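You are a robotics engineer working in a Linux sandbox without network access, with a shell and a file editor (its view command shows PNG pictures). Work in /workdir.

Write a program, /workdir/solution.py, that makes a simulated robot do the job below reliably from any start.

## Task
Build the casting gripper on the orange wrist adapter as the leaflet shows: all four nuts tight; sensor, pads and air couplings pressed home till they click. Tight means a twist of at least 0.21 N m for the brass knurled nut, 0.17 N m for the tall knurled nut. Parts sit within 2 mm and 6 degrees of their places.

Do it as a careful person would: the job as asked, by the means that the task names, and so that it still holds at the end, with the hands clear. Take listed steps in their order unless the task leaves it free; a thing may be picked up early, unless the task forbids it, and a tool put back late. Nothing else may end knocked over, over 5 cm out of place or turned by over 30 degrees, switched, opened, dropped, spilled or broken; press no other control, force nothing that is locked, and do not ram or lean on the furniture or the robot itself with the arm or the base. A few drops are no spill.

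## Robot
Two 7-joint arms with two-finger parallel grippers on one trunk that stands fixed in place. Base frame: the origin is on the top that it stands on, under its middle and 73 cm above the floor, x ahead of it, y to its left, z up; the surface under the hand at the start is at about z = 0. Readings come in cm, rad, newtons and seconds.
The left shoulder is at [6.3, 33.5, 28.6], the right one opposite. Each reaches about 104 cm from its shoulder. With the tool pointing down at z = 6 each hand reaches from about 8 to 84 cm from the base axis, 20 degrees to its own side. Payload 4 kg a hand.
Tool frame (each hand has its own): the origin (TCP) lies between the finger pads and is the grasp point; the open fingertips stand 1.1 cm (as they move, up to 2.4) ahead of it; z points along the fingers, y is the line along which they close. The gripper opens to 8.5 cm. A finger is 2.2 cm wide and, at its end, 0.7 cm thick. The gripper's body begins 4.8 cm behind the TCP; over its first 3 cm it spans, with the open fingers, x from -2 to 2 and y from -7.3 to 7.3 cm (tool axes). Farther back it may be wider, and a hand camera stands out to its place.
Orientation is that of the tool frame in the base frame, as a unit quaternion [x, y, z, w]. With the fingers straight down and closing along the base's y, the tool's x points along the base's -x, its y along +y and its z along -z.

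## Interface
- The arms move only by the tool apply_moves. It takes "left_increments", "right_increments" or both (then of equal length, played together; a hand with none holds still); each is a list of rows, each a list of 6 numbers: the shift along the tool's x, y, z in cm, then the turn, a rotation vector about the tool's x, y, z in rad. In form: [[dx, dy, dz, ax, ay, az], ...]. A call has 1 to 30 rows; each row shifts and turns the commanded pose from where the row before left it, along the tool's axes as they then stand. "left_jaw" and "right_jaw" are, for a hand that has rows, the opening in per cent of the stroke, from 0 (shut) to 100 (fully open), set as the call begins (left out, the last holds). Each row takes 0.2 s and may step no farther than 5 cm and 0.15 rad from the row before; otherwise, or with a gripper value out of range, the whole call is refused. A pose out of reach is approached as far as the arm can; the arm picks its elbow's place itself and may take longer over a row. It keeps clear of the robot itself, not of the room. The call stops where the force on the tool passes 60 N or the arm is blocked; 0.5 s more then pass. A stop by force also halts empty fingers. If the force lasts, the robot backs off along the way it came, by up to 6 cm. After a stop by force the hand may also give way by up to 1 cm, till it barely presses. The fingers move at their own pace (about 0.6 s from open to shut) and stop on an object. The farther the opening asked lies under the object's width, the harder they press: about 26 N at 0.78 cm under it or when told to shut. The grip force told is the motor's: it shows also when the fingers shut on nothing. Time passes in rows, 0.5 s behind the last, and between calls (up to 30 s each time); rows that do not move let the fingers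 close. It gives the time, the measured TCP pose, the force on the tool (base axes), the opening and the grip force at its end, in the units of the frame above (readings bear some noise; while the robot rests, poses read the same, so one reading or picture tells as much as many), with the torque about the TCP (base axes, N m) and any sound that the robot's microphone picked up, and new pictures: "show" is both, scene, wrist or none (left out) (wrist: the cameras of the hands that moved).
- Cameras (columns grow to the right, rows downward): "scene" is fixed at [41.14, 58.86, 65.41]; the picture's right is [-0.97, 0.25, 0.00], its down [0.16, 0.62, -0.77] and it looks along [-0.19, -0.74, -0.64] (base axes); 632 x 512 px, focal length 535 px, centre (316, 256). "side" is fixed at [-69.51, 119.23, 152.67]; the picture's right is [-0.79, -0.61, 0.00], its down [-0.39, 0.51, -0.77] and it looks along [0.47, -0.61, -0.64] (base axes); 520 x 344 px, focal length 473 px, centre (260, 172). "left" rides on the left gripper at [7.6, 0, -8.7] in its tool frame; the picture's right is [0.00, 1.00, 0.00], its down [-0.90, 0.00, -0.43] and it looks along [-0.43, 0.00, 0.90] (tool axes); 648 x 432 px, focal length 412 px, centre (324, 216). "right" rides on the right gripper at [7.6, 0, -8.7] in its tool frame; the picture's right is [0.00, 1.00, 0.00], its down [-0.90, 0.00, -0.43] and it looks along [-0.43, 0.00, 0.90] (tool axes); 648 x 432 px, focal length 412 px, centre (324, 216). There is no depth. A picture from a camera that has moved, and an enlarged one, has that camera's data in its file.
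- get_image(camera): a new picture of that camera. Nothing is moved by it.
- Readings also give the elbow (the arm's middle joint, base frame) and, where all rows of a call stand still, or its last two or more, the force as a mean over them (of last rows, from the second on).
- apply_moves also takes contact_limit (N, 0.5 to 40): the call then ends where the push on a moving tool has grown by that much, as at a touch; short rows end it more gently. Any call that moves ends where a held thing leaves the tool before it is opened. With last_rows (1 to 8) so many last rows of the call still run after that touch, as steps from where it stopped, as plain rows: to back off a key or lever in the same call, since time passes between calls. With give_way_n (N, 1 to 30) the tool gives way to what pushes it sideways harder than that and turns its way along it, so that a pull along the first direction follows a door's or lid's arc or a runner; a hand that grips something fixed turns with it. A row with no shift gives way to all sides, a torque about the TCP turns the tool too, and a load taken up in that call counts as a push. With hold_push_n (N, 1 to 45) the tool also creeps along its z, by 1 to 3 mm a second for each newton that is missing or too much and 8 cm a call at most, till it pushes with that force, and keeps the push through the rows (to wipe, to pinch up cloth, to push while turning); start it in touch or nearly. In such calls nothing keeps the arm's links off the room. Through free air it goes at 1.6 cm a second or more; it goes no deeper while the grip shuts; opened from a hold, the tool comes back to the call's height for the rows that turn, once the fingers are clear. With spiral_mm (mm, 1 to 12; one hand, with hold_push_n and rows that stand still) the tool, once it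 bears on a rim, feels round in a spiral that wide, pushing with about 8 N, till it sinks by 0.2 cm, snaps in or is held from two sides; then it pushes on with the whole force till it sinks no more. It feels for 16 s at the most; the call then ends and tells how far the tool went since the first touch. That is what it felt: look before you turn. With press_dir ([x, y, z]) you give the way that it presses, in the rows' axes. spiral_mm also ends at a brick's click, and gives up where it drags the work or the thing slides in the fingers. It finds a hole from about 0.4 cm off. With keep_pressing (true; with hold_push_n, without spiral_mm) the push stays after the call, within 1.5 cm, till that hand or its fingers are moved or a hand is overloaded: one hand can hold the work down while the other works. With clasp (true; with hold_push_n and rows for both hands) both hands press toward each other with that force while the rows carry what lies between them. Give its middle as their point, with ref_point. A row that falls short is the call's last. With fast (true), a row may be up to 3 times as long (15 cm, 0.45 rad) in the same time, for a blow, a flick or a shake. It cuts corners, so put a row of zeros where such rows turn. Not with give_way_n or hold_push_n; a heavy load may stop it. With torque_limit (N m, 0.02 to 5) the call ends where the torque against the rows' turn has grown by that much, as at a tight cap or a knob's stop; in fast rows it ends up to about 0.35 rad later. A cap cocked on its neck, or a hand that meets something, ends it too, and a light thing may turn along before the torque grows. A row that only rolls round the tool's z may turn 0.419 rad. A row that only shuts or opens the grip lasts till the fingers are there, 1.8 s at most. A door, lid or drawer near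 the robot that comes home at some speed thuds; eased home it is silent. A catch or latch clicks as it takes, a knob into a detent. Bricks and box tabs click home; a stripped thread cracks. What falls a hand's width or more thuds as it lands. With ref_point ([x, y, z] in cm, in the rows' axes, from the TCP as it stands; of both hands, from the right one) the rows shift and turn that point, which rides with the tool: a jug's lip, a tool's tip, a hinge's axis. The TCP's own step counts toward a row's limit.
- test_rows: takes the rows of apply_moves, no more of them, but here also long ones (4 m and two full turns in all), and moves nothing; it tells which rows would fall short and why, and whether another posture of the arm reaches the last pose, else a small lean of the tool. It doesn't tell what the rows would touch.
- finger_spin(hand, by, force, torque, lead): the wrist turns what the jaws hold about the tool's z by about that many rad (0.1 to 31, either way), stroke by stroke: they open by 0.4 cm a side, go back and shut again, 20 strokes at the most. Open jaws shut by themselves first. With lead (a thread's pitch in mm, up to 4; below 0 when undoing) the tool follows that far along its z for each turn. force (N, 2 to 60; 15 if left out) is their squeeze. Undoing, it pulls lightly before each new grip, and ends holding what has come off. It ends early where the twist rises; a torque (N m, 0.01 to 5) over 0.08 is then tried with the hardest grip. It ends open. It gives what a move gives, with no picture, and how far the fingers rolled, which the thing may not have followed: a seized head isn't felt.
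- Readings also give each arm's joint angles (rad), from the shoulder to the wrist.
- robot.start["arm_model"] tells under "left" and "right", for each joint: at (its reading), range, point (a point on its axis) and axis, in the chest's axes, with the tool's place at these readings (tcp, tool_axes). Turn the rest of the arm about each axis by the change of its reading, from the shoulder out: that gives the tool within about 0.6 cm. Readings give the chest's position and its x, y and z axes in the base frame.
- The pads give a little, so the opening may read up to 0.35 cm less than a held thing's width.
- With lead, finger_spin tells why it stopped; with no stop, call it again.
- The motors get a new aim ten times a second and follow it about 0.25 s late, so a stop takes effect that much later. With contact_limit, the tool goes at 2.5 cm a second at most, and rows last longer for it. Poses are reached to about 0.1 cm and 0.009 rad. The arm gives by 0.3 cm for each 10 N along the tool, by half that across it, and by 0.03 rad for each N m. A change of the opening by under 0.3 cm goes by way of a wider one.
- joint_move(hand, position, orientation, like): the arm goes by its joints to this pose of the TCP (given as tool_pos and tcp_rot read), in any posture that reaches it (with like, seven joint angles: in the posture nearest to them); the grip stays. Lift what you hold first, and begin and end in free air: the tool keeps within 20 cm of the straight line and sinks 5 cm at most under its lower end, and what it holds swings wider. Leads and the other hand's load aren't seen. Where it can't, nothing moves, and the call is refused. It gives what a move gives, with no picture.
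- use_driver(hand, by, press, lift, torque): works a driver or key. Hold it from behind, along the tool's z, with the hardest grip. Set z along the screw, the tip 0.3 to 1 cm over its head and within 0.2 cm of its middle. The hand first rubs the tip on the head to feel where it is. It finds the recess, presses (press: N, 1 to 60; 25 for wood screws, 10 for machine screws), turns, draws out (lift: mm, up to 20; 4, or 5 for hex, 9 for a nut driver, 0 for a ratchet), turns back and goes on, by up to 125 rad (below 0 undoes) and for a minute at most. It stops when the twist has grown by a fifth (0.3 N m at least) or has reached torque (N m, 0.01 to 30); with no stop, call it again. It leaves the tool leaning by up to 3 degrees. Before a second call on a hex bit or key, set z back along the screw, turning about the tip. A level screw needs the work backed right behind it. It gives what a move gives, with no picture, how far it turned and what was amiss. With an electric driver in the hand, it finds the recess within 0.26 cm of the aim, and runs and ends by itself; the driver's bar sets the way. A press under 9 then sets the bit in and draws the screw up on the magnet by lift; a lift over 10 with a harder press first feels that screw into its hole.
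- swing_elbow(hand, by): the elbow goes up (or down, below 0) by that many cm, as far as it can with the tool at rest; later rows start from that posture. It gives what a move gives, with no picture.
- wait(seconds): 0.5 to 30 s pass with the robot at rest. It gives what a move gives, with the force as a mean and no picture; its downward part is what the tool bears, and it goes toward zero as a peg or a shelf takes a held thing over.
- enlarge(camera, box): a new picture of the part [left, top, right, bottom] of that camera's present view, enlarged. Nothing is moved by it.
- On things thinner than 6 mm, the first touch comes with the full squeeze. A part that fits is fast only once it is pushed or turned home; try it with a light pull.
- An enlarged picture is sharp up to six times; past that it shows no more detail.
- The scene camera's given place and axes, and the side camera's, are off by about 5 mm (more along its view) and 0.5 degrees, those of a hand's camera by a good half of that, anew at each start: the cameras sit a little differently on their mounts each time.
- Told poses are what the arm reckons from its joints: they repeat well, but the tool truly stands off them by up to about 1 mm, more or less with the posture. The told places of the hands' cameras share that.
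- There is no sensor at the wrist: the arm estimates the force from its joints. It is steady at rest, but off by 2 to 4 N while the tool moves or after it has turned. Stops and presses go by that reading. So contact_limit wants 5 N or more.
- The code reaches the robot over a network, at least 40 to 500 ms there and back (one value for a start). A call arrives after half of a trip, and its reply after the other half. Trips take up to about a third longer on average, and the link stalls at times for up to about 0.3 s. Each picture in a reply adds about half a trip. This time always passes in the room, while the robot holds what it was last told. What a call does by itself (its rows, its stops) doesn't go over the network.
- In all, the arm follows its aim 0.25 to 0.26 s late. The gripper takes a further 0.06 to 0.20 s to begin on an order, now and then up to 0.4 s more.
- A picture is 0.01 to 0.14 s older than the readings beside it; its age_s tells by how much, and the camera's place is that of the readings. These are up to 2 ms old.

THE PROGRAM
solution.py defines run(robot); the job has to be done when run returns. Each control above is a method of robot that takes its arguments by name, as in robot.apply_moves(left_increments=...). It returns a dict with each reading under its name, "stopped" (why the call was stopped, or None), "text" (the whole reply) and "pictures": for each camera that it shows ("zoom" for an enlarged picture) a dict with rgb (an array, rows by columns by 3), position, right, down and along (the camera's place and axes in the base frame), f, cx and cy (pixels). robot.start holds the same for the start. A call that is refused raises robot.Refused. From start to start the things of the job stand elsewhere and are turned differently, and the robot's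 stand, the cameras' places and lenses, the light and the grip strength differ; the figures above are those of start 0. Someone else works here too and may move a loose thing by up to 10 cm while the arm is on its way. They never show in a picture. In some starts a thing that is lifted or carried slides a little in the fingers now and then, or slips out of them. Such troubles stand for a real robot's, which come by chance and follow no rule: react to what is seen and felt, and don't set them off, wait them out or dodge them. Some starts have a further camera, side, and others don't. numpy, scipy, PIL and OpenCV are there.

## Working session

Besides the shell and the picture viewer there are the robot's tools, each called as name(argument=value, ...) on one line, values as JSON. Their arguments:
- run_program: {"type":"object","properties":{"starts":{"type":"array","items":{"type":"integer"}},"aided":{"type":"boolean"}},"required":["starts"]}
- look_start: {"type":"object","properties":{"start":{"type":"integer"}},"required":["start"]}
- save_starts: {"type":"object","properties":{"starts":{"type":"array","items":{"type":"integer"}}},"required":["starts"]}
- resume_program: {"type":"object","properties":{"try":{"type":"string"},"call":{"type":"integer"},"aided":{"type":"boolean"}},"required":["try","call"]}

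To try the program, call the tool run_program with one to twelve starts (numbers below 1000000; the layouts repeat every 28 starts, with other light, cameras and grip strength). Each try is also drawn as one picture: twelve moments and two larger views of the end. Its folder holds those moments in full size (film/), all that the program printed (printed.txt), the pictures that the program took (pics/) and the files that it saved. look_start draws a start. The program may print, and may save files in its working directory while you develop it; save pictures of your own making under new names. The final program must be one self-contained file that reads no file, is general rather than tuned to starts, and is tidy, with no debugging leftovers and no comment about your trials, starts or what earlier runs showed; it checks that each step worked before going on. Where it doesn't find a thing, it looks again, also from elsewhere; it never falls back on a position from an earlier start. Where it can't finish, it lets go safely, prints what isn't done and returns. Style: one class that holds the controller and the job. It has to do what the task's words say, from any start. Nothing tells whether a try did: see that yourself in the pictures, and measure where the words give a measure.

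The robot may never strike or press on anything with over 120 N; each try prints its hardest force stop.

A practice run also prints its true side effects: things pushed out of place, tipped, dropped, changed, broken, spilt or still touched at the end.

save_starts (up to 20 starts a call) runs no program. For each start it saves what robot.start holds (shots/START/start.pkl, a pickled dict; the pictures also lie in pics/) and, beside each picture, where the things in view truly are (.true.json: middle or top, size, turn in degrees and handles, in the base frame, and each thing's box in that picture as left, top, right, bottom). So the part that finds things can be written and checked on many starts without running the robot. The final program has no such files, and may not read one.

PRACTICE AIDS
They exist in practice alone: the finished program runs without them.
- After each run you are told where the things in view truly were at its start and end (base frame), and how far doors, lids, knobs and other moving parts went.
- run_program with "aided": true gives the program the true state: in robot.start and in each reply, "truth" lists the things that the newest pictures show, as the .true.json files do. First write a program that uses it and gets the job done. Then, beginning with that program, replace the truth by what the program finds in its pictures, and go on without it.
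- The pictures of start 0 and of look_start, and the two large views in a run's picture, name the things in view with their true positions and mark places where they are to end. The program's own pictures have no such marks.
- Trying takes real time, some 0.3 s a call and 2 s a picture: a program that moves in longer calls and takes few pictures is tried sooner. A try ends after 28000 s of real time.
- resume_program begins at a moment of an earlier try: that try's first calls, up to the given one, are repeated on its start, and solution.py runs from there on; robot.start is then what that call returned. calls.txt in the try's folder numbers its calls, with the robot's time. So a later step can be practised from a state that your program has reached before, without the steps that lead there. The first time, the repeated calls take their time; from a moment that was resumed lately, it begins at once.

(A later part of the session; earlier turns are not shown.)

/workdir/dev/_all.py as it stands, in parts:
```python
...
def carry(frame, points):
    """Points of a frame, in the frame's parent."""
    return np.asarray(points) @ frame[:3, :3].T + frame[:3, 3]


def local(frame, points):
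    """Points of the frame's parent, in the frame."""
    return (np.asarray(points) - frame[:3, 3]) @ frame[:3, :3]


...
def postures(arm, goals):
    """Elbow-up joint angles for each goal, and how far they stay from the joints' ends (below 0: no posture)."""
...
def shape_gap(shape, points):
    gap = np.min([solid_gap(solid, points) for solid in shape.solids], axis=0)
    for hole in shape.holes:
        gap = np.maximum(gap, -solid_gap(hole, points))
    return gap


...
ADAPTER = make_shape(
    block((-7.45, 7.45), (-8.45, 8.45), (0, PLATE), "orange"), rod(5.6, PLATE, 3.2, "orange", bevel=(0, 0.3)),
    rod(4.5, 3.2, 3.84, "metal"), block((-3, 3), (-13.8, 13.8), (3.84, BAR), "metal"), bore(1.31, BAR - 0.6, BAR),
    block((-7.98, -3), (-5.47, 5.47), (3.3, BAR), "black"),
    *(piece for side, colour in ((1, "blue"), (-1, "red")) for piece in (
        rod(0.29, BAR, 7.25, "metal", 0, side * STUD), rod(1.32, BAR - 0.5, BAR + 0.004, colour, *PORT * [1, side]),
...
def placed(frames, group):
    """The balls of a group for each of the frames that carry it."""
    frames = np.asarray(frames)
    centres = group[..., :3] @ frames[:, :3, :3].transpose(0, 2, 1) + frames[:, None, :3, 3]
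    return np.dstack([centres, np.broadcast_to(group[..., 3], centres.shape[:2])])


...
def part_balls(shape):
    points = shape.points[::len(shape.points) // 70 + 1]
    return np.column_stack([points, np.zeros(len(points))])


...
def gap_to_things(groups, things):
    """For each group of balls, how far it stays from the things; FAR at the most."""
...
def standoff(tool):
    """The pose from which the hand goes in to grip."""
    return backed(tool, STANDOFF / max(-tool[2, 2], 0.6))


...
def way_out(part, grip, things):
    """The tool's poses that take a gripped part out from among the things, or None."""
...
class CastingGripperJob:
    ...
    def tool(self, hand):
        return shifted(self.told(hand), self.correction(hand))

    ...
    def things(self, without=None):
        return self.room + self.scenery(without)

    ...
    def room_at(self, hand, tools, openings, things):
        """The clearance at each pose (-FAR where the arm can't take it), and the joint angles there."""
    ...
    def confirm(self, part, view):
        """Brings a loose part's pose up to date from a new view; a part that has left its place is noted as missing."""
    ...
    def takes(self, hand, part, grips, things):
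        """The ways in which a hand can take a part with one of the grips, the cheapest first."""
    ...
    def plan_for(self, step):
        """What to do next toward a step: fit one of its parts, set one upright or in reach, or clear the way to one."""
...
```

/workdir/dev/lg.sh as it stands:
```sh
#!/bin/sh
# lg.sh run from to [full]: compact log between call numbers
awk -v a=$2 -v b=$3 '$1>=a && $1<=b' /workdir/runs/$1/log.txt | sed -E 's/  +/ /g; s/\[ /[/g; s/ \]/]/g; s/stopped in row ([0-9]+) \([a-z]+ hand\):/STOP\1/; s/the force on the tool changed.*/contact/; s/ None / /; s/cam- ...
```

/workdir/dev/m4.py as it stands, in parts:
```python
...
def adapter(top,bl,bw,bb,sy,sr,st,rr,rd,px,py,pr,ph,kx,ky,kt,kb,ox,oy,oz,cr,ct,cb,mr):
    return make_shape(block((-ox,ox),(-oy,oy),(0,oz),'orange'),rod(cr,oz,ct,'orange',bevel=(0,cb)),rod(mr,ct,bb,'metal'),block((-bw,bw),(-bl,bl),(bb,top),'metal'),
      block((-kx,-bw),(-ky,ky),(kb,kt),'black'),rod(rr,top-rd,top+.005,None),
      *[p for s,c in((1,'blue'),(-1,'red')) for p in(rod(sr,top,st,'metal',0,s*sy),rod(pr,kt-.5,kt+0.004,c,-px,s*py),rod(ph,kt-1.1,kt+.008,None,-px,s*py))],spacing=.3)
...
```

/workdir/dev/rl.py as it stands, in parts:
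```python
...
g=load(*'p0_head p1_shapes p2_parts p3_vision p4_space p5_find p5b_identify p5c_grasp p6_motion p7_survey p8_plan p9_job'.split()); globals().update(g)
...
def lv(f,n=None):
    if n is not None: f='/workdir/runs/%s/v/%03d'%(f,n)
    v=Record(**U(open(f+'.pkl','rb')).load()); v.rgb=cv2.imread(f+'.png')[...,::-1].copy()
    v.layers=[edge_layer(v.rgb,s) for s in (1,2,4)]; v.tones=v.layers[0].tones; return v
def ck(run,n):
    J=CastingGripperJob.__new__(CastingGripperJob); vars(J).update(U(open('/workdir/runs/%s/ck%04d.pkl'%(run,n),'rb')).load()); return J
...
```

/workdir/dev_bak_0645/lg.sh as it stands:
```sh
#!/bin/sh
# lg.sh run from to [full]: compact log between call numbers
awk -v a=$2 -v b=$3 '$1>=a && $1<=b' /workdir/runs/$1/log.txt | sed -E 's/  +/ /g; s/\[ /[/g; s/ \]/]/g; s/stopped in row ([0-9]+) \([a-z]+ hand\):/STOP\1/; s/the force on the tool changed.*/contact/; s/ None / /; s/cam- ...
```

View /workdir/pics/a223.png

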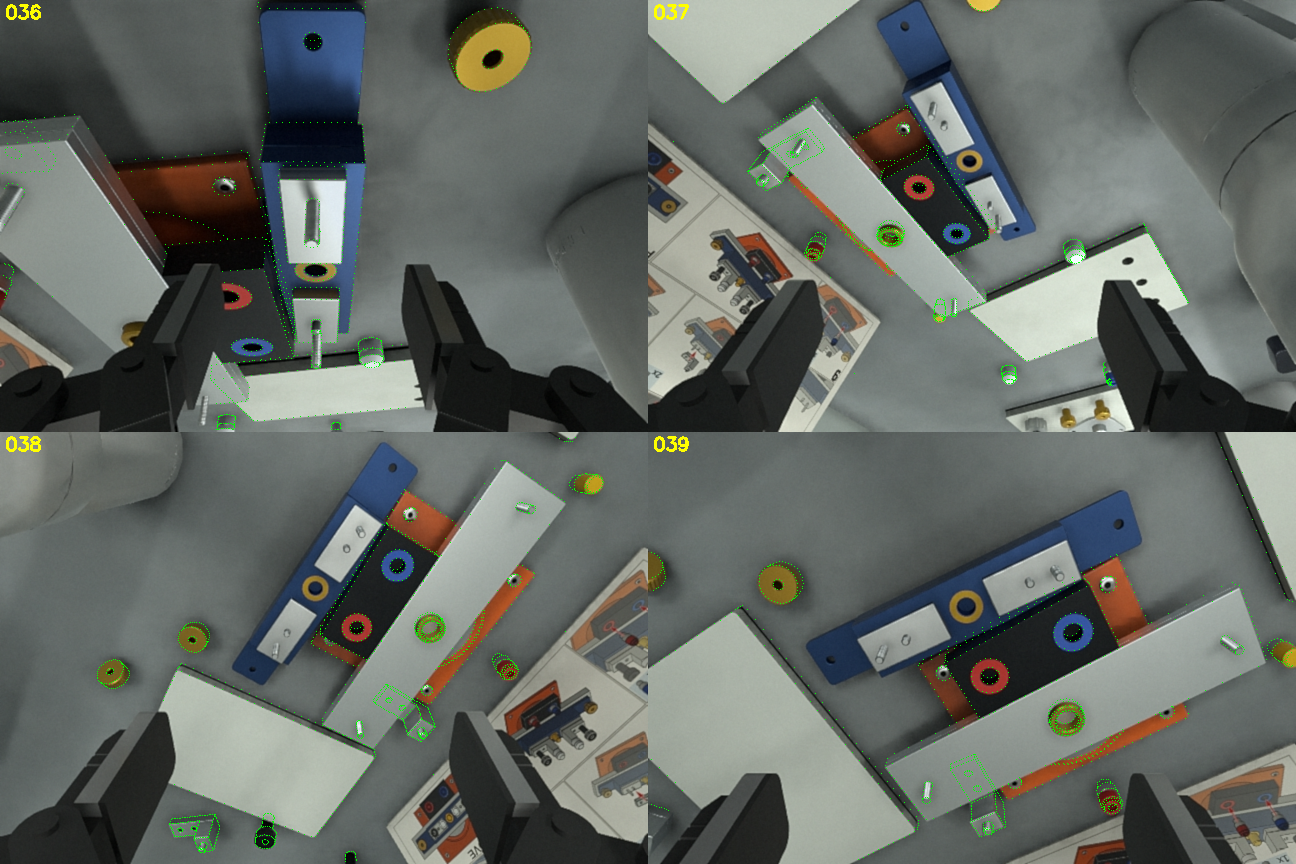

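```bash
cd /workdir; grep -n -E "sensor" runs/025_start220/log.txt | cut -c1-230 | head -40; grep -n -E "! (advance|clear_adapter)" runs/025_start220/log.txt runs/025_start215/log.txt runs/025_start219/log.txt runs/025_start206/log.txt| cut -c1-200
```

```text
87:  67  170.2      examined [11.25 -7.23  1.3 ] sensor@[11.3  -7.28  1.4 ] T0 s12.9 est-true [-0.1   0.02  0.  ] tilt 0.0 true 0 yaw 0.0 true -95.0
1197: 776 2128.4  > advance step4:sensor
1198: 776 2128.4    > plan_for step4:sensor
1199: 776 2128.4    < plan_for plan(left sensor@[11.3  -7.28  1.4 ] T0 s12.9 c15 g0.45 tool [11.3  -7.28  3.7 ]/[180. -90.] open 2.9 place None) cpu 0
1200: 776 2128.4    > take plan(left sensor@[11.3  -7.28  1.4 ] T0 s12.9 c15 g0.45 tool [11.3  -7.28  3.7 ]/[180. -90.] open 2.9 place None)
1204: 779 2134.9      moved [0.06,0.00] sensor@[11.35 -7.24  1.4 ] T0 s6.1 est-true [-0.05  0.06  0.  ] tilt 0.0 true 0 yaw -0.0 true -95.0
1209: 783 2142.6    ! take the left hand did not get hold of the sensor
1210: 783 2142.6  ! advance the left hand did not get hold of the sensor
1213: 784 2144.1  > advance step4:sensor
1214: 784 2144.1    > search sensor
1228: 794 2165.1        examined [ 3.99 -5.99  1.3 ] sensor@[ 4.1  -6.24  0.8 ] T87 s6.5 est-true [-0.    0.06  0.  ] tilt 86.9 true 90 yaw -171.3 true -97.0
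1269: 821 2237.0    > plan_for step4:sensor
1270: 821 2237.0    ! plan_for no hand can take the sensor
1271: 821 2237.0  ! advance no hand can take the sensor
1273: 821 2237.0  > advance step4:sensor
1274: 821 2237.0    > plan_for step4:sensor
1275: 821 2237.0    ! plan_for no hand can take the sensor
1276: 821 2237.0  ! advance no hand can take the sensor
1278: 821 2237.0  > advance step4:sensor
1279: 821 2237.0    > plan_for step4:sensor
1280: 821 2237.0    < plan_for plan(left sensor@[ 4.1  -6.24  0.8 ] T87 s6.5 c24 g0.15 tool [ 4.92 -7.45  3.95]/[ 132.  -139.5] open 0.0 place [10.5  -6.31  0.73]/[  86.9 -171.3]) cpu 1
1281: 821 2237.0    > drag plan(left sensor@[ 4.1  -6.24  0.8 ] T87 s6.5 c24 g0.15 tool [ 4.92 -7.45  3.95]/[ 132.  -139.5] open 0.0 place [10.5  -6.31  0.73]/[  86.9 -171.3])
1290: 827 2263.7  > advance step4:sensor
1291: 827 2263.7    > search sensor
1305: 837 2286.6        examined [ 3.74 -5.99  1.3 ] sensor@[ 4.07 -6.27  0.81] T86 s4.3 est-true [-0.03  0.03  0.01] tilt 85.9 true 90 yaw -173.7 true -97.0
1327: 850 2316.5    > plan_for step4:sensor
1328: 850 2316.5    ! plan_for no hand can take the sensor
1329: 850 2316.5  ! advance no hand can take the sensor
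1331: 850 2316.5  > advance step4:sensor
1332: 850 2316.5    > plan_for step4:sensor
1333: 850 2316.5    ! plan_for no hand can take the sensor
1334: 850 2316.5  ! advance no hand can take the sensor
1336: 850 2316.5  > advance step4:sensor
1337: 850 2316.5    > plan_for step4:sensor
1338: 850 2316.5    ! plan_for no hand can take the sensor
1339: 850 2316.5  ! advance no hand can take the sensor
runs/025_start220/log.txt:125:  88  220.9  ! clear_adapter the pad needs another grip
runs/025_start220/log.txt:252: 167  447.6  ! clear_adapter the left hand did not get hold of the tall nut
runs/025_start220/log.txt:1210: 783 2142.6  ! advance the left hand did not get hold of the sensor
runs/025_start220/log.txt:1271: 821 2237.0  ! advance no hand can take the sensor
runs/025_start220/log.txt:1276: 821 2237.0  ! advance no hand can take the sensor
runs/025_start220/log.txt:1329: 850 2316.5  ! advance no hand can take the sensor
runs/025_start220/log.txt:1334: 850 2316.5  ! advance no hand can take the sensor
runs/025_start220/log.txt:1339: 850 2316.5  ! advance no hand can take the sensor
runs/025_start215/log.txt:233: 148  364.1  ! advance the right hand did not get hold of the brass nut
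runs/025_start215/log.txt:643: 389 1112.9  ! advance the tall nut needs another grip
runs/025_start215/log.txt:675: 403 1145.2  ! advance the tall nut needs another grip
runs/025_start215/log.txt:685: 405 1147.2  ! advance the tall nut needs another grip
runs/025_start215/log.txt:695: 407 1149.4  ! advance the tall nut needs another grip
runs/025_start215/log.txt:893: 512 1449.3  ! advance the blue coupling slipped out of the left hand
runs/025_start215/log.txt:948: 546 1517.6  ! advance the blue coupling slipped out of the left hand
runs/025_start219/log.txt:185: 116  303.5  ! advance the left arm was held up (stopped in row 6 (left hand): the arm was blocked (hand on the other arm); the commanded pose is now the measured one)
runs/025_start206/log.txt:204: 129  313.0  ! advance the body does not sit in the fingers as it should
```

```bash
cd /workdir; grep -E "^ *[0-9]+ +[0-9.]+  (>|!) |  > (drag|search|put_aside|resume)" runs/025_start220/log.txt | cut -c1-170 | awk '{k=$3 $4 $5; if(k!=p) print; p=k}' | head -50; dev/lg.sh 025_start220 821 828 full | cut -c1-220
```

```text
   0    0.0  > survey
  85  208.6  > clear_adapter
  88  220.9  ! clear_adapter the pad needs another grip
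  88  220.9  > recover
  88  220.9  > clear_adapter
 107  271.8  > recover
 107  271.8  > clear_adapter
 119  314.2  > recover
 119  314.2  > clear_adapter
 119  314.2    > drag plan(right tall nut@[25.45 -9.88  2.71] T0 s17.7 c9 g0.20 tool [25.46 -9.87  7.17]/[179.8 127. ] open 0.0 place [ 23.53 -14.5    0.83]/[ 0. -0.])
 123  343.8  > recover
 124  345.4  > clear_adapter
 124  345.4    > search tall nut
 167  447.6  ! clear_adapter the left hand did not get hold of the tall nut
 167  447.6  > recover
 168  449.3  > clear_adapter
 168  449.3    > search tall nut
 209  547.8    > drag plan(left tall nut@[ 26.03 -11.56   1.55] T100 s13.2 c8 g0.43 tool [ 26.02 -11.58   5.23]/[172.3 -20.9] open 0.0 place [ 24.53 -14.37   1.86]/[99.7 
 214  572.0  > recover
 215  573.6  > clear_adapter
 215  573.6    > search tall nut
 271  709.5    > drag plan(left tall nut@[ 26.02 -11.58   1.56] T99 s11.7 c8 g0.56 tool [ 25.39 -11.6    5.32]/[158.1 -38.8] open 0.0 place [ 24.52 -14.39   1.86]/[99.2 7
 276  733.4  > recover
 277  735.2  > clear_adapter
 277  735.2    > search tall nut
 317  830.4    > drag plan(left tall nut@[ 26.07 -11.56   1.46] T99 s13.6 c9 g0.29 tool [ 25.9  -11.91   5.15]/[166.1  49.1] open 0.0 place [ 24.56 -14.38   1.77]/[99.3 7
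 322  856.0  > recover
 323  857.5  > clear_adapter
 323  857.5    > search tall nut
 370  977.2    > drag plan(left tall nut@[ 27.24 -11.29   2.25] T97 s7.6 c10 g0.20 tool [ 26.15 -11.22   6.  ]/[173.3  20.9] open 0.0 place [ 25.51 -15.26   2.49]/[97.4 -
 374 1011.8  > recover
 375 1013.5  > clear_adapter
 375 1013.5    > search tall nut
 411 1100.2    > drag plan(left tall nut@[ 25.94 -11.62   1.96] T77 s3.8 c8 g0.27 tool [ 25.53 -13.18   6.13]/[178.6 -29.7] open 0.0 place [ 24.51 -14.48   1.53]/[  76.8 
 416 1126.0  > recover
 417 1127.5  > clear_adapter
 417 1127.5    > search tall nut
 470 1260.6    > drag plan(right tall nut@[ 26.02 -11.56   1.53] T99 s11.3 c9 g0.27 tool [ 25.87 -12.41   5.3 ]/[169.3  91.7] open 0.0 place [ 24.52 -14.37   1.83]/[99.2 
 474 1284.0  > recover
 475 1285.5  > clear_adapter
 475 1285.5    > search tall nut
 504 1343.8    > drag plan(right tall nut@[ 25.39 -14.29   1.88] T180 s18.0 c11 g0.19 tool [ 25.1  -14.66   6.43]/[171.   45.5] open 0.0 place [ 21.85 -17.82   3.76]/[180
 508 1366.0  > recover
 509 1368.3  > clear_adapter
 509 1368.3    > search tall nut
 559 1482.0    > drag plan(left tall nut@[ 23.55 -16.03   1.88] T180 s18.8 c10 g0.20 tool [ 24.15 -16.08   6.4 ]/[174.6 -12.2] open 0.0 place [ 18.93 -14.11   3.76]/[ 180
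 563 1505.9  > recover
 563 1505.9  > clear_adapter
 563 1505.9    > search tall nut
 622 1658.0  > recover
 821 2237.0 look l v271 
 821 2237.0 examined [36.98 14.03 1.3] nothing
 821 2237.0 > plan_for step4:sensor
 821 2237.0 ! plan_for no hand can take the sensor
 821 2237.0 ! advance no hand can take the sensor
 821 2237.0 > recover
 821 2237.0 > advance step4:sensor
 821 2237.0 > plan_for step4:sensor
 821 2237.0 ! plan_for no hand can take the sensor
 821 2237.0 ! advance no hand can take the sensor
 821 2237.0 > recover
 821 2237.0 > advance step4:sensor
 821 2237.0 > plan_for step4:sensor
 821 2237.0 < plan_for plan(left sensor@[4.1 -6.24 0.8] T87 s6.5 c24 g0.15 tool [4.92 -7.45 3.95]/[132. -139.5] open 0.0 place [10.5 -6.31 0.73]/[86.9 -171.3]) cpu 1
 821 2237.0 > drag plan(left sensor@[4.1 -6.24 0.8] T87 s6.5 c24 g0.15 tool [4.92 -7.45 3.95]/[132. -139.5] open 0.0 place [10.5 -6.31 0.73]/[86.9 -171.3])
 821 2237.0 > make_way right [..]
 822 2246.9 play r 17 at [22.83 -44.27 38.68] err [0.32 0.04 0.12] [3 2 -2] F [0 -1 0] Tz -0.04 w 8.51 q [0. -0.3 0.4 1.8 0.1 1.6 -1.4] 
 823 2250.6 play l 15 0 at [11.68 -12.19 11.16] err [-0.06 0.04 0.11] [-1 1 -1] F [1 4 2] Tz 0.47 w 0.0 q [1. 1.1 -0.5 1.1 -0.1 1.7 1.2] 
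 824 2255.3 play l 3 {cl'9'} at [5.77 -8.04 4.66] err [-0.06 0.05 0.11] [2 -3 -1] F [0 1 2] Tz 0.22 w 0.0 q [1. 1.1 -0.5 1.4 -0.1 1.4 1.3] 
 825 2260.3 play l 22 {cl'22'} at [10.03 -7.37 3.57] err [0.11 0.08 0.02] [2 -3 -1] F [0 -2 -4] Tz -0.27 w 0.0 q [0.9 1.2 -0.4 1.3 -0.1 1.4 1.3] 
 826 2262.3 play l 6 at [16.76 -12.18 11.11] err [0.02 0.05 0.06] [2 -3 -1] F [0 -2 -1] Tz -0.53 w 0.0 q [0.9 1.2 -0.4 0.9 -0.1 1.8 1.3] 
 826 2262.3 > recover
 827 2263.7 play l 3 at [20.2 -14.6 14.87] err [0.05 0.02 0.07] [0 -4 -2] F [1 -2 -1] Tz -0.36 w 0.0 q [1. 1.2 -0.4 0.7 -0.1 2. 1.3] 
 827 2263.7 > advance step4:sensor
 827 2263.7 > search sensor
 827 2263.7 > make_way left [..]
 828 2268.0 play l 17 at [34.72 24.14 31.64] err [0.08 0.02 0.08] [-2 2 -1] F [0 -4 -7] Tz -0.09 w 0.0 q [0.4 -0. 0.2 1.8 0. 1.3 0.] 
```

```bash
cd /workdir; dev/lg.sh 025_start219 105 122 full | cut -c1-240; echo; dev/lg.sh 025_start215 385 412 | cut -c1-220; echo; dev/lg.sh 025_start206 119 140 | cut -c1-220
```

```text
 105 271.9 play l 19 5.80 at [22.92 -42.24 10.63] err [-0.11 -0.18 0.25] [-9 -1 1] F [-5 0 4] Tz 0.22 w 5.83 q [1.2 1. -0.3 1.2 0.2 0.4 0.2] 
 106 271.9 look l v036 
 106 271.9 moved [0.02,0.00] body@[23.26 -52.47 3.2] T0 s68.3 est-true [0.06 -0.07 0.] tilt 0.0 true 0 yaw -178.7 true -89.0
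 107 273.8 play l 1 {cl'15'} at [22.96 -42.21 10.6] err [-0.06 -0.17 0.22] [-8 1 -1] F [0 0 0] Tz -0.01 w 5.83 q [1.2 1. -0.3 1.2 0.2 0.4 0.2] 
 108 274.7 play l 1 {cl'15'} at [23.07 -42.08 10.4] err [-0.02 -0.22 0.25] [-10 -4 0] F [1 0 2] Tz -0.19 w 5.83 q [1.2 1. -0.3 1.2 0.2 0.4 0.2] 
 109 279.0 play l 2 {cl'9'} at [23.18 -47.08 2.89] err [-0.02 -0.2 0.24] [-10 -4 0] F [1 -1 1] Tz -0.19 w 5.83 q [1.2 1.2 -0.3 1. 0.2 0.4 0.2] 
 110 280.9 play l 1 0 at [23.17 -47.13 2.96] err [-0.03 -0.25 0.31] [-9 -3 -3] F [1 -3 1] Tz -0.3 w 4.39 q [1.2 1.2 -0.3 1. 0.2 0.4 0.2] 
 111 284.7 play l 9 {cl'20'} at [23.05 -47.24 10.68] err [-0.09 -0.19 0.3] [-7 -3 0] F [-2 1 -6] Tz 0.12 w 4.39 q [1.2 1.1 -0.3 1. 0.2 0.6 0.2] 
 111 284.7 > put_down left [12.83 -18.07 0.01]/[0. 120.]
 111 284.7 > make_way right [..]
 112 286.2 play r 3 at [18.47 -48.66 38.65] err [0.04 -0.01 0.06] [-2 -1 -2] F [1 -1 -1] Tz 0.06 w 0.0 q [-0.8 -0.3 0.1 1.8 0. 1.6 -1.2] 
 112 286.2 > make_way right [..]
 113 288.3 play r 1 at [18.51 -48.68 38.61] err [0.08 -0.03 0.02] [3 2 -2] F [1 -1 -1] Tz -0.07 w 0.0 q [-0.8 -0.3 0.1 1.8 0. 1.6 -1.2] 
 113 288.3 > make_way right [..]
 114 290.3 play r 1 at [18.51 -48.68 38.61] err [0.08 -0.03 0.02] [3 2 -2] F [1 -1 -1] Tz -0.05 w 0.0 q [-0.8 -0.3 0.1 1.8 0. 1.6 -1.2] 
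 114 290.3 > set_posture left
 115 301.8 STOPPED STOP6 the arm was blocked (hand on the other arm); the commanded pose is now the measured one
 116 303.5 play l 6 {cl'20'} at [23.08 -46.49 8.49] err [-0.06 0.56 -1.89] [25 1 1] F [1 2 -8] Tz 0.05 w 4.39 q [1.2 1.1 -0.3 1. 0.2 0.6 0.2] EXC
 116 303.5 ! set_posture the left arm was held up (STOP6 the arm was blocked (hand on the other arm); the commanded pose is now the measured one)
 116 303.5 ! put_down the left arm was held up (STOP6 the arm was blocked (hand on the other arm); the commanded pose is now the measured one)
 116 303.5 ! advance the left arm was held up (STOP6 the arm was blocked (hand on the other arm); the commanded pose is now the measured one)
 116 303.5 > recover
 116 303.5 > put_aside left
 116 303.5 > put_down left [12.83 -18.07 0.01]/[0. 120.]
 117 308.1 play l 16 at [17.63 -15.23 10.64] err [0.1 0.14 0.26] [4 -13 1] F [0 -1 -9] Tz 0.23 w 4.39 q [0.5 0.9 -0.8 1.7 0. 0.7 1.5] 
 118 310.4 swing_elbow [0.8 0.7 -0.2 1.7 -0.6 0.8 2.1] sag 0.4
 119 313.9 play l 14 {cl'12'} at [17.57 -15.23 3.87] err [0.11 0.18 0.11] [9 -6 1] F [1 -1 -5] Tz -0.14 w 4.39 q [0.8 0.9 -0.3 1.7 -0.6 0.7 2.1] 
 119 313.9 off [0.13 0.2 0.86]
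 120 317.1 play l 11 {cl'5'} at [17.61 -15.27 3.03] err [0.15 0.14 0.] [5 2 1] F [0 0 -3] Tz 0.01 w 4.39 q [0.8 0.9 -0.3 1.7 -0.6 0.7 2.2] STOP
 120 317.1 off [0.15 0.14 0.07]
 121 318.2 play l 1 5.80 at [17.6 -15.27 3.04] err [0.14 0.14 0.01] [8 -4 1] F [-1 -1 2] Tz -0.13 w 5.88 q [0.8 0.9 -0.3 1.7 -0.6 0.7 2.2] 
 122 320.1 play l 5 at [21.96 -12.74 10.58] err [0.16 0.16 0.05] [8 -4 1] F [-2 0 -1] Tz 0.13 w 5.88 q [0.7 0.7 -0.2 1.7 -0.5 0.9 2.1] 
 122 320.1 > advance step1:body
 122 320.1 > plan_for step1:body
 122 320.1 < plan_for plan(right body@[12.83 -18.07 3.21] T0 s68.3 c20 g0.67 tool [13.4 -17.74 3.21]/[151.4 30.] open 5.8 place None) 
 122 320.1 > take plan(right body@[12.83 -18.07 3.21] T0 s68.3 c20 g0.67 tool [13.4 -17.74 3.21]/[151.4 30.] open 5.8 place None)
 122 320.1 > make_way left [..]

 386 1102.5 look r v099 
 386 1102.5 examined [39.04 -39.22 1.3] nothing
 386 1102.5 < plan_for plan(right tall nut@[47.22 -74.65 1.01] T81 s11.1 c29 g0.11 tool [47.99 -75.16 2.75]/[170. 164.] open 5.2 place [20.21 -57.08 1.21]/[90. 60.]) cpu 1
 389 1112.9 look r v100 
 389 1112.9 moved [0.07,0.04] tall nut@[47.21 -74.65 1.02] T80 s5.6 est-true [0.01 0.15 0.02] tilt 79.7 true 80 yaw 79.0 true -173.0
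 389 1112.9 ! take the tall nut needs another grip
 389 1112.9 ! advance the tall nut needs another grip
 389 1112.9 > recover
 389 1112.9 > advance step8:tall nut
 389 1112.9 < plan_for plan(right tall nut@[47.21 -74.65 1.02] T80 s5.6 c27 g0.21 tool [47.63 -75.15 3.04]/[167.6 163.8] open 4.6 place [23.7 -58.01 1.21]/[90. -90.]) cpu 1
 391 1116.0 look r v101 
 391 1116.0 moved [0.04,0.02] tall nut@[47.2 -74.66 1.09] T79 s5.9 est-true [-0. 0.14 0.09] tilt 78.6 true 80 yaw 79.2 true -173.0
 392 1117.7 play r 1 {cl'15'} at [46.25 -76.36 10.65] F [0 -1 0] w 4.51 
 393 1121.5 play r 2 {cl'9'} at [47.58 -75.11 3.12] F [0 0 0] w 4.51 
 395 1127.2 play r 9 {cl'20'} at [47.59 -75.11 10.6] F [0 0 -2] w 3.85 
 395 1127.2 > put_down right [23.7 -58.01 1.21]/[90. -90.]
 397 1131.2 look r v102 
 397 1131.2 in hand change [-0.03 0.03 -0.] [-0.09 -0. -0.29] agree [8.1 15.8] est-true [0.03 -0.1 0.13] tilt 89.7 true 91 yaw -121.7 true -94.0
 398 1135.5 play r 14 {cl'12'} at [21.73 -57.49 4.12] F [0 0 -1] w 3.81 
 398 1135.5 off [-0.12 0.07 0.82]
 399 1138.2 play r 10 {cl'5'} at [21.78 -57.52 3.39] F [0 0 1] w 3.81 STOP
 399 1138.2 off [-0.07 0.04 0.09]
 401 1141.1 > recover
 401 1141.1 > advance step8:tall nut
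 401 1141.1 < plan_for plan(right tall nut@[21.83 -58.01 1.21] T90 s5.9 c18 g0.55 tool [19.77 -58.01 2.9]/[136.7 180.] open 3.9 place [15.87 -76.03 0.01]/[0. -179.3]) 
 403 1145.2 look r v103 
 403 1145.2 moved [0.55,0.17] tall nut@[22.07 -57.78 1.08] T80 s4.4 est-true [0.07 0.12 0.08] tilt 80.3 true 80 yaw -174.9 true -67.0
 403 1145.2 ! take the tall nut needs another grip
 403 1145.2 ! advance the tall nut needs another grip
 403 1145.2 > recover
 403 1145.2 > advance step8:tall nut
 403 1145.2 < plan_for plan(right tall nut@[22.07 -57.78 1.08] T80 s4.4 c15 g0.64 tool [19.86 -57.79 3.08]/[144.1 -179.7] open 3.9 place [15.87 -76.03 0.01]/[0. -179.2]) 
 405 1147.2 look r v104 
 405 1147.2 moved [0.07,0.01] tall nut@[22.03 -57.81 1.07] T80 s5.8 est-true [0.03 0.09 0.07] tilt 79.9 true 80 yaw -175.1 true -67.0
 405 1147.2 ! take the tall nut needs another grip
 405 1147.2 ! advance the tall nut needs another grip
 405 1147.2 > recover
 405 1147.2 > advance step8:tall nut
 405 1147.2 < plan_for plan(right tall nut@[22.03 -57.81 1.07] T80 s5.8 c15 g0.54 tool [20.39 -57.81 3.05]/[158.9 179.8] open 3.9 place [15.84 -64.03 0.01]/[0. -179.1]) 
 407 1149.4 look r v105 
 407 1149.4 moved [0.11,0.00] tall nut@[21.95 -57.81 1.14] T80 s6.9 est-true [-0.05 0.09 0.14] tilt 80.1 true 80 yaw -175.0 true -67.0
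 407 1149.4 ! take the tall nut needs another grip
 407 1149.4 ! advance the tall nut needs another grip
 407 1149.4 > recover
 407 1149.4 > advance step8:tall nut
 407 1149.4 < plan_for plan(right tall nut@[21.95 -57.81 1.14] T80 s6.9 c15 g0.51 tool [20.85 -57.81 3.02]/[162.4 179.7] open 3.9 place [12.86 -73.03 0.01]/[0. -119.1]) 
 409 1151.3 look r v106 
 409 1151.3 moved [0.11,0.00] tall nut@[22.04 -57.8 1.08] T80 s7.0 est-true [0.04 0.1 0.08] tilt 80.1 true 80 yaw -175.1 true -67.0
 410 1152.8 play r 1 {cl'15'} at [18.45 -57.78 10.49] F [0 0 0] w 3.88 
 411 1156.7 play r 2 {cl'9'} at [20.83 -57.71 2.93] F [1 -2 1] w 3.88 

 119 291.3 play r 16 {cl'12'} at [30.87 -3.01 8.21] F [0 0 0] w 0.0 STOP
 119 291.3 < press_home True 
 121 292.9 look r v038 
 121 292.9 seen-seat True est-true [0.03 -0.09 0.02] tilt 0.0 true 0 yaw 59.9 true 37.0 [0. 0. 0.]
 121 292.9 > advance step1:body
 121 292.9 < plan_for plan(right body@[17.91 -4.27 3.2] T0 s103.7 c17 g0.59 tool [17.22 -10.28 3.2]/[172.6 83.5] open 5.8 place [43.77 -43.11 0.01]/[0. 120.]) cpu 2
 123 296.6 look r v039 
 123 296.6 moved [0.04,0.00] body@[17.94 -4.3 3.2] T0 s45.7 est-true [0.04 -0.1 0.] tilt 0.0 true 0 yaw 173.5 true -96.0
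 124 298.4 play r 1 {cl'15'} at [17.2 -9.31 10.67] F [0 0 0] w 5.75 
 125 302.3 play r 2 {cl'9'} at [17.09 -10.32 3.22] F [0 0 0] w 5.75 
 127 307.9 play r 9 {cl'20'} at [17.1 -10.33 10.71] F [0 1 -6] w 4.39 
 127 307.9 > put_down right [43.77 -43.11 0.01]/[0. 120.]
 129 313.0 look r v040 
 129 313.0 ! put_down the body does not sit in the fingers as it should
 129 313.0 ! advance the body does not sit in the fingers as it should
 129 313.0 > recover
 129 313.0 > put_aside right
 129 313.0 > put_down right [10.86 16.94 0.01]/[0. 180.]
 130 318.2 STOPPED STOP8 the held thing left the tool; the commanded pose is now the measured one
 130 318.2 play r 16 at [25.39 -22.99 13.71] F [1 2 -1] w 0.0 EXC
 130 318.2 ! put_down the body slipped out of the right hand
 130 318.2 ! put_aside the body slipped out of the right hand
 130 318.2 ! recover the body slipped out of the right hand
 130 318.2 > recover
 130 318.2 > advance step1:body
 130 318.2 > search body
 132 320.8 look r v041 
 134 325.3 look r v042 
 134 325.3 > take_stock [v041,v042]
 136 327.2 look r v043 
 138 342.3 look r v044 
 138 342.3 examined [32.81 -20.84 3.] body@[34.88 -18.92 6.56] T15 s103.2 est-true [-0.02 -0.12 0.06] tilt 15.4 true 15 yaw 121.1 true -149.0
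 138 342.3 < plan_for plan(right body@[34.88 -18.92 6.56] T15 s103.2 c19 g0.21 tool [32.86 -20.14 7.39]/[164.6 31.1] open 5.8 place None) 
 140 357.1 look r v045 
 140 357.1 moved [0.05,0.00] body@[34.9 -18.89 6.53] T15 s47.0 est-true [0. -0.09 0.03] tilt 15.3 true 15 yaw 121.1 true -149.0
```

```bash
cd /workdir/dev; cat > t_x.py <<'E'
from rl import *
np.set_printoptions(precision=2,suppress=True,linewidth=180)
J=ck('025_start223',103); step=J.steps[1]; plan=J.plan_for(step); part=plan.part
J.confirm(part,lv('025_start223',36))
w=way_out(part,plan.grip,J.things(without=part)); tool=part.frame@plan.grip.tool
print('223',tool[:3,3],[(x-tool)[:3,3] for x in w], len(part.shape.points), len(part_balls(part.shape)))
pts=carry(part.frame,part.shape.points); g=shape_gap(ADAPTER,local(J.adapter.frame,pts)); print(g.min(), local(J.adapter.frame,pts)[g<0.1])
print(gap_to_things(placed([part.frame],part_balls(part.shape)),[J.adapter]))
for n,v in ((403,104),(405,105),(407,106)):
    J=ck('025_start215',n); plan=J.plan_for(J.steps[8]); part=plan.part; th=J.things(without=part)
    for k in range(2):
        t=part.frame@plan.grip.tool
        print(n,t[:3,3],'room',postures(J.arms['right'],[t,standoff(t)]),'gap',J.room_at('right',[t],plan.grip.width,th)[0],'way',way_out(part,plan.grip,th) is not None, any(J.takes('right',part,[plan.grip],th)))
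        if not k: J.confirm(part,lv('025_start215',v))
E
python3 t_x.py; cd ..; dev/lg.sh 025_start220 776 786 full | cut -c1-220;  dev/lg.sh 025_start220 119 215 | grep -v look | cut -c1-200
```

```text
223 [ 25.19 -40.59   3.64] [array([-2.  ,  0.  ,  0.35]), array([-2. ,  0. ,  7.5])] 846 66
-0.0569232549282539 [[-7.55  8.01 -0.04]
 [-7.52  8.01  0.64]
 [-7.55  5.51  3.35]
 [-7.87  5.53  3.37]
 [-7.54  5.2   0.63]
 [-7.42  5.19  3.35]
 [-7.47  4.58  3.35]
 [-7.52  3.96  3.35]
 [-7.57  3.35  3.35]
 [-7.62  2.74  3.35]
 [-7.67  2.12  3.35]
 [-7.72  1.51  3.35]
 [-7.77  0.9   3.35]
 [-7.82  0.28  3.36]
 [-7.87 -0.33  3.36]
 [-7.92 -0.94  3.36]
 [-7.97 -1.56  3.36]
 [-8.02 -2.17  3.36]
 [-8.07 -2.78  3.36]
 [-7.51  5.5   0.78]]
[-0.05]
403 [ 19.86 -57.79   3.08] room (array([[-1.75,  0.75,  0.  ,  2.5 , -1.54,  0.62,  0.19],
       [-1.95,  0.47,  0.  ,  2.43, -0.92,  0.75, -0.34]]), array([0.08, 0.32])) gap [0.64] way True True
403 [ 19.84 -57.81   3.09] room (array([[-1.74,  0.74,  0.  ,  2.51, -1.56,  0.61,  0.19],
       [-1.94,  0.46,  0.  ,  2.43, -0.93,  0.74, -0.34]]), array([0.07, 0.29])) gap [-6.] way True False
405 [ 20.39 -57.81   3.05] room (array([[-1.44,  0.6 ,  0.  ,  2.5 , -1.6 ,  0.37, -0.11],
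       [-1.56,  0.31,  0.  ,  2.45, -0.81,  0.52, -0.84]]), array([0.08, 0.26])) gap [0.54] way True True
405 [ 20.31 -57.8    3.11] room (array([[-1.45,  0.6 ,  0.  ,  2.51, -1.6 ,  0.37, -0.1 ],
       [-1.57,  0.31,  0.  ,  2.45, -0.81,  0.53, -0.84]]), array([0.08, 0.25])) gap [-6.] way True False
407 [ 20.85 -57.81   3.02] room (array([[-1.36,  0.58,  0.  ,  2.49, -1.55,  0.3 , -0.25],
       [-1.45,  0.3 ,  0.  ,  2.43, -0.71,  0.48, -1.04]]), array([0.1 , 0.28])) gap [0.51] way True True
407 [ 20.94 -57.8    2.96] room (array([[-1.35,  0.58,  0.  ,  2.49, -1.56,  0.3 , -0.24],
       [-1.45,  0.3 ,  0.  ,  2.43, -0.72,  0.48, -1.04]]), array([0.1 , 0.28])) gap [0.45] way True True
 776 2128.4 look l v255 
 776 2128.4 seat motion [0.03 -0.01 0.02] [-1. 3. -0.]
 776 2128.4 seen-seat True est-true [-0.05 0.03 -0.03] tilt 0.0 true 0 yaw 15.0 true 80.0 [0. 0. 0.]
 776 2128.4 > advance step4:sensor
 776 2128.4 > plan_for step4:sensor
 776 2128.4 < plan_for plan(left sensor@[11.3 -7.28 1.4] T0 s12.9 c15 g0.45 tool [11.3 -7.28 3.7]/[180. -90.] open 2.9 place None) 
 776 2128.4 > take plan(left sensor@[11.3 -7.28 1.4] T0 s12.9 c15 g0.45 tool [11.3 -7.28 3.7]/[180. -90.] open 2.9 place None)
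 777 2131.0 swing_elbow [0.9 0.7 -0.3 1.4 0.2 1.1 2.4] sag 0.5
 778 2134.9 play l 16 2.90 at [11.37 -7.27 11.24] err [0.07 0.01 0.04] [3 0 1] F [0 -2 -2] Tz 0.01 w 2.9 q [1.6 0.5 0.3 1.9 -0.2 0.7 0.3] 
 779 2134.9 look l v256 
 779 2134.9 moved [0.06,0.00] sensor@[11.35 -7.24 1.4] T0 s6.1 est-true [-0.05 0.06 0.] tilt 0.0 true 0 yaw -0.0 true -95.0
 780 2136.3 play l 1 {cl'15'} at [11.35 -7.27 11.2] err [-0. -0.03 -0.] [6 0 -3] F [1 0 0] Tz -0.02 w 2.9 q [1.6 0.5 0.3 1.9 -0.2 0.7 0.3] 
 781 2140.0 play l 2 {cl'9'} at [11.44 -7.17 3.68] err [0.09 0.07 -0.02] [6 0 -3] F [0 -1 0] Tz 0.23 w 2.9 q [1.6 0.6 0.2 2. -0.2 0.5 0.4] 
 782 2141.5 play l 1 0 at [11.4 -7.18 3.73] err [0.05 0.06 0.03] [6 0 -3] F [0 0 -2] Tz 0.12 w 0.0 q [1.6 0.6 0.2 2. -0.2 0.5 0.4] 
 783 2142.6 play l 1 2.90 at [11.4 -7.18 3.73] err [0.05 0.06 0.03] [6 0 -3] F [-1 0 -2] Tz 0.07 w 2.87 q [1.6 0.6 0.2 2. -0.2 0.5 0.4] 
 783 2142.6 ! take the left hand did not get hold of the sensor
 783 2142.6 ! advance the left hand did not get hold of the sensor
 783 2142.6 > recover
 784 2144.1 play l 4 at [11.39 -7.17 11.32] err [0.04 0.07 0.12] [3 0 -3] F [0 0 -2] Tz -0.17 w 2.87 q [1.6 0.5 0.3 1.9 -0.2 0.7 0.3] 
 784 2144.1 > advance step4:sensor
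 784 2144.1 > search sensor
 784 2144.1 > make_way left [..]
 785 2148.4 play l 13 at [25.19 27.02 38.65] err [0.11 -0.05 0.09] [2 -4 1] F [-1 2 0] Tz 0.15 w 2.87 q [1.1 -0.4 0.5 1.8 0.2 1.6 0.9] 
 786 2150.9 play r 8 8.50 at [16.61 -16.23 28.32] err [0.08 -0.02 0.13] [4 1 0] F [-1 -1 0] Tz 0.04 w 8.51 q [0.8 -0.3 0.2 2.2 -0.2 1.2 -1.6] 
 119 314.2 < clear_adapter False cpu 14
 119 314.2 > recover
 119 314.2 > clear_adapter
 119 314.2 > drag plan(right tall nut@[25.45 -9.88 2.71] T0 s17.7 c9 g0.20 tool [25.46 -9.87 7.17]/[179.8 127.] open 0.0 place [23.53 -14.5 0.83]/[0. -0.])
 121 337.1 play r 2 {cl'9'} at [25.55 -9.9 8.17] F [0 1 1] w 0.0 
 122 342.2 play r 22 {cl'22'} at [23.74 -14.52 6.69] F [0 0 0] w 0.0 
 123 343.8 < clear_adapter False cpu 16
 123 343.8 > recover
 124 345.4 > clear_adapter
 124 345.4 > search tall nut
 128 350.6 > take_stock [v043,v044]
 132 357.2 examined [26. -10.98 2.13] tall nut@[25.72 -11.7 2.12] T71 s4.5 est-true [-0.38 -0.1 0.62] tilt 70.6 true 100 yaw -110.5 true -168.0
 134 363.0 examined [27.73 14.02 1.3] nothing
 137 369.3 examined [19.73 14.27 1.3] nothing
 140 377.6 examined [19.73 25.27 2.8] nothing
 142 383.3 examined [25.75 -8.73 2.13] nothing
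 144 386.3 examined [27.25 -13.23 1.3] nothing
 146 394.6 examined [28.24 4.27 2.13] nothing
 148 400.2 examined [19.73 21.02 2.8] nothing
 150 402.9 examined [25.23 32.52 1.3] nothing
 154 410.6 examined [28.47 42.27 1.3] nothing
 156 416.7 examined [22.99 -1.98 1.3] nothing
 158 421.3 examined [36.26 -36.22 1.3] nothing
 160 425.7 examined [31.01 -41.22 1.3] nothing
 163 439.0 moved [0.09,0.01] tall nut@[25.68 -11.73 2.19] T71 s1.9 est-true [-0.42 -0.13 0.69] tilt 70.7 true 100 yaw -111.3 true -168.0
 164 440.3 play l 1 {cl'15'} at [23.42 -16.8 12.04] F [-1 1 1] w 3.04 
 165 444.9 play l 2 {cl'9'} at [24.55 -14.25 4.47] F [0 -1 0] w 3.04 
 167 447.6 ! take the left hand did not get hold of the tall nut
 167 447.6 ! clear_adapter the left hand did not get hold of the tall nut
 167 447.6 > recover
 168 449.3 > clear_adapter
 168 449.3 > search tall nut
 174 462.1 > take_stock [v061,v062]
 179 471.5 examined [26. -10.73 2.13] tall nut@[26.03 -11.56 1.55] T100 s13.2 est-true [-0.07 0.04 0.05] tilt 99.7 true 100 yaw 79.4 true -168.0
 181 476.3 examined [20.48 15.02 1.3] nothing
 183 479.0 examined [20.48 20.52 2.8] nothing
 185 481.3 examined [20.48 25.02 2.8] nothing
 187 485.8 examined [25.25 -8.73 2.13] nothing
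 190 493.5 examined [11.74 -4.98 1.3] nothing
 192 498.4 examined [36.74 13.53 1.3] nothing
 194 502.4 examined [33.25 -16.47 1.3] nothing
 196 512.0 examined [27.74 6.27 1.3] nothing
 199 521.5 examined [6.74 -0.99 1.3] nothing
 204 535.4 examined [31.48 14.03 1.3] nothing
 206 540.0 examined [25.98 29.02 2.8] nothing
 209 547.8 examined [25.98 31.77 1.3] nothing
 209 547.8 > drag plan(left tall nut@[26.03 -11.56 1.55] T100 s13.2 c8 g0.43 tool [26.02 -11.58 5.23]/[172.3 -20.9] open 0.0 place [24.53 -14.37 1.86]/[99.7 79.4])
 212 565.3 play l 2 {cl'9'} at [25.98 -11.77 6.28] F [-2 0 0] w 0.0 
 213 570.5 play l 22 {cl'22'} at [24.15 -16.21 4.78] F [1 1 1] w 0.0 
 214 572.0 < clear_adapter False cpu 35
 214 572.0 > recover
 215 573.6 > clear_adapter
 215 573.6 > search tall nut
```

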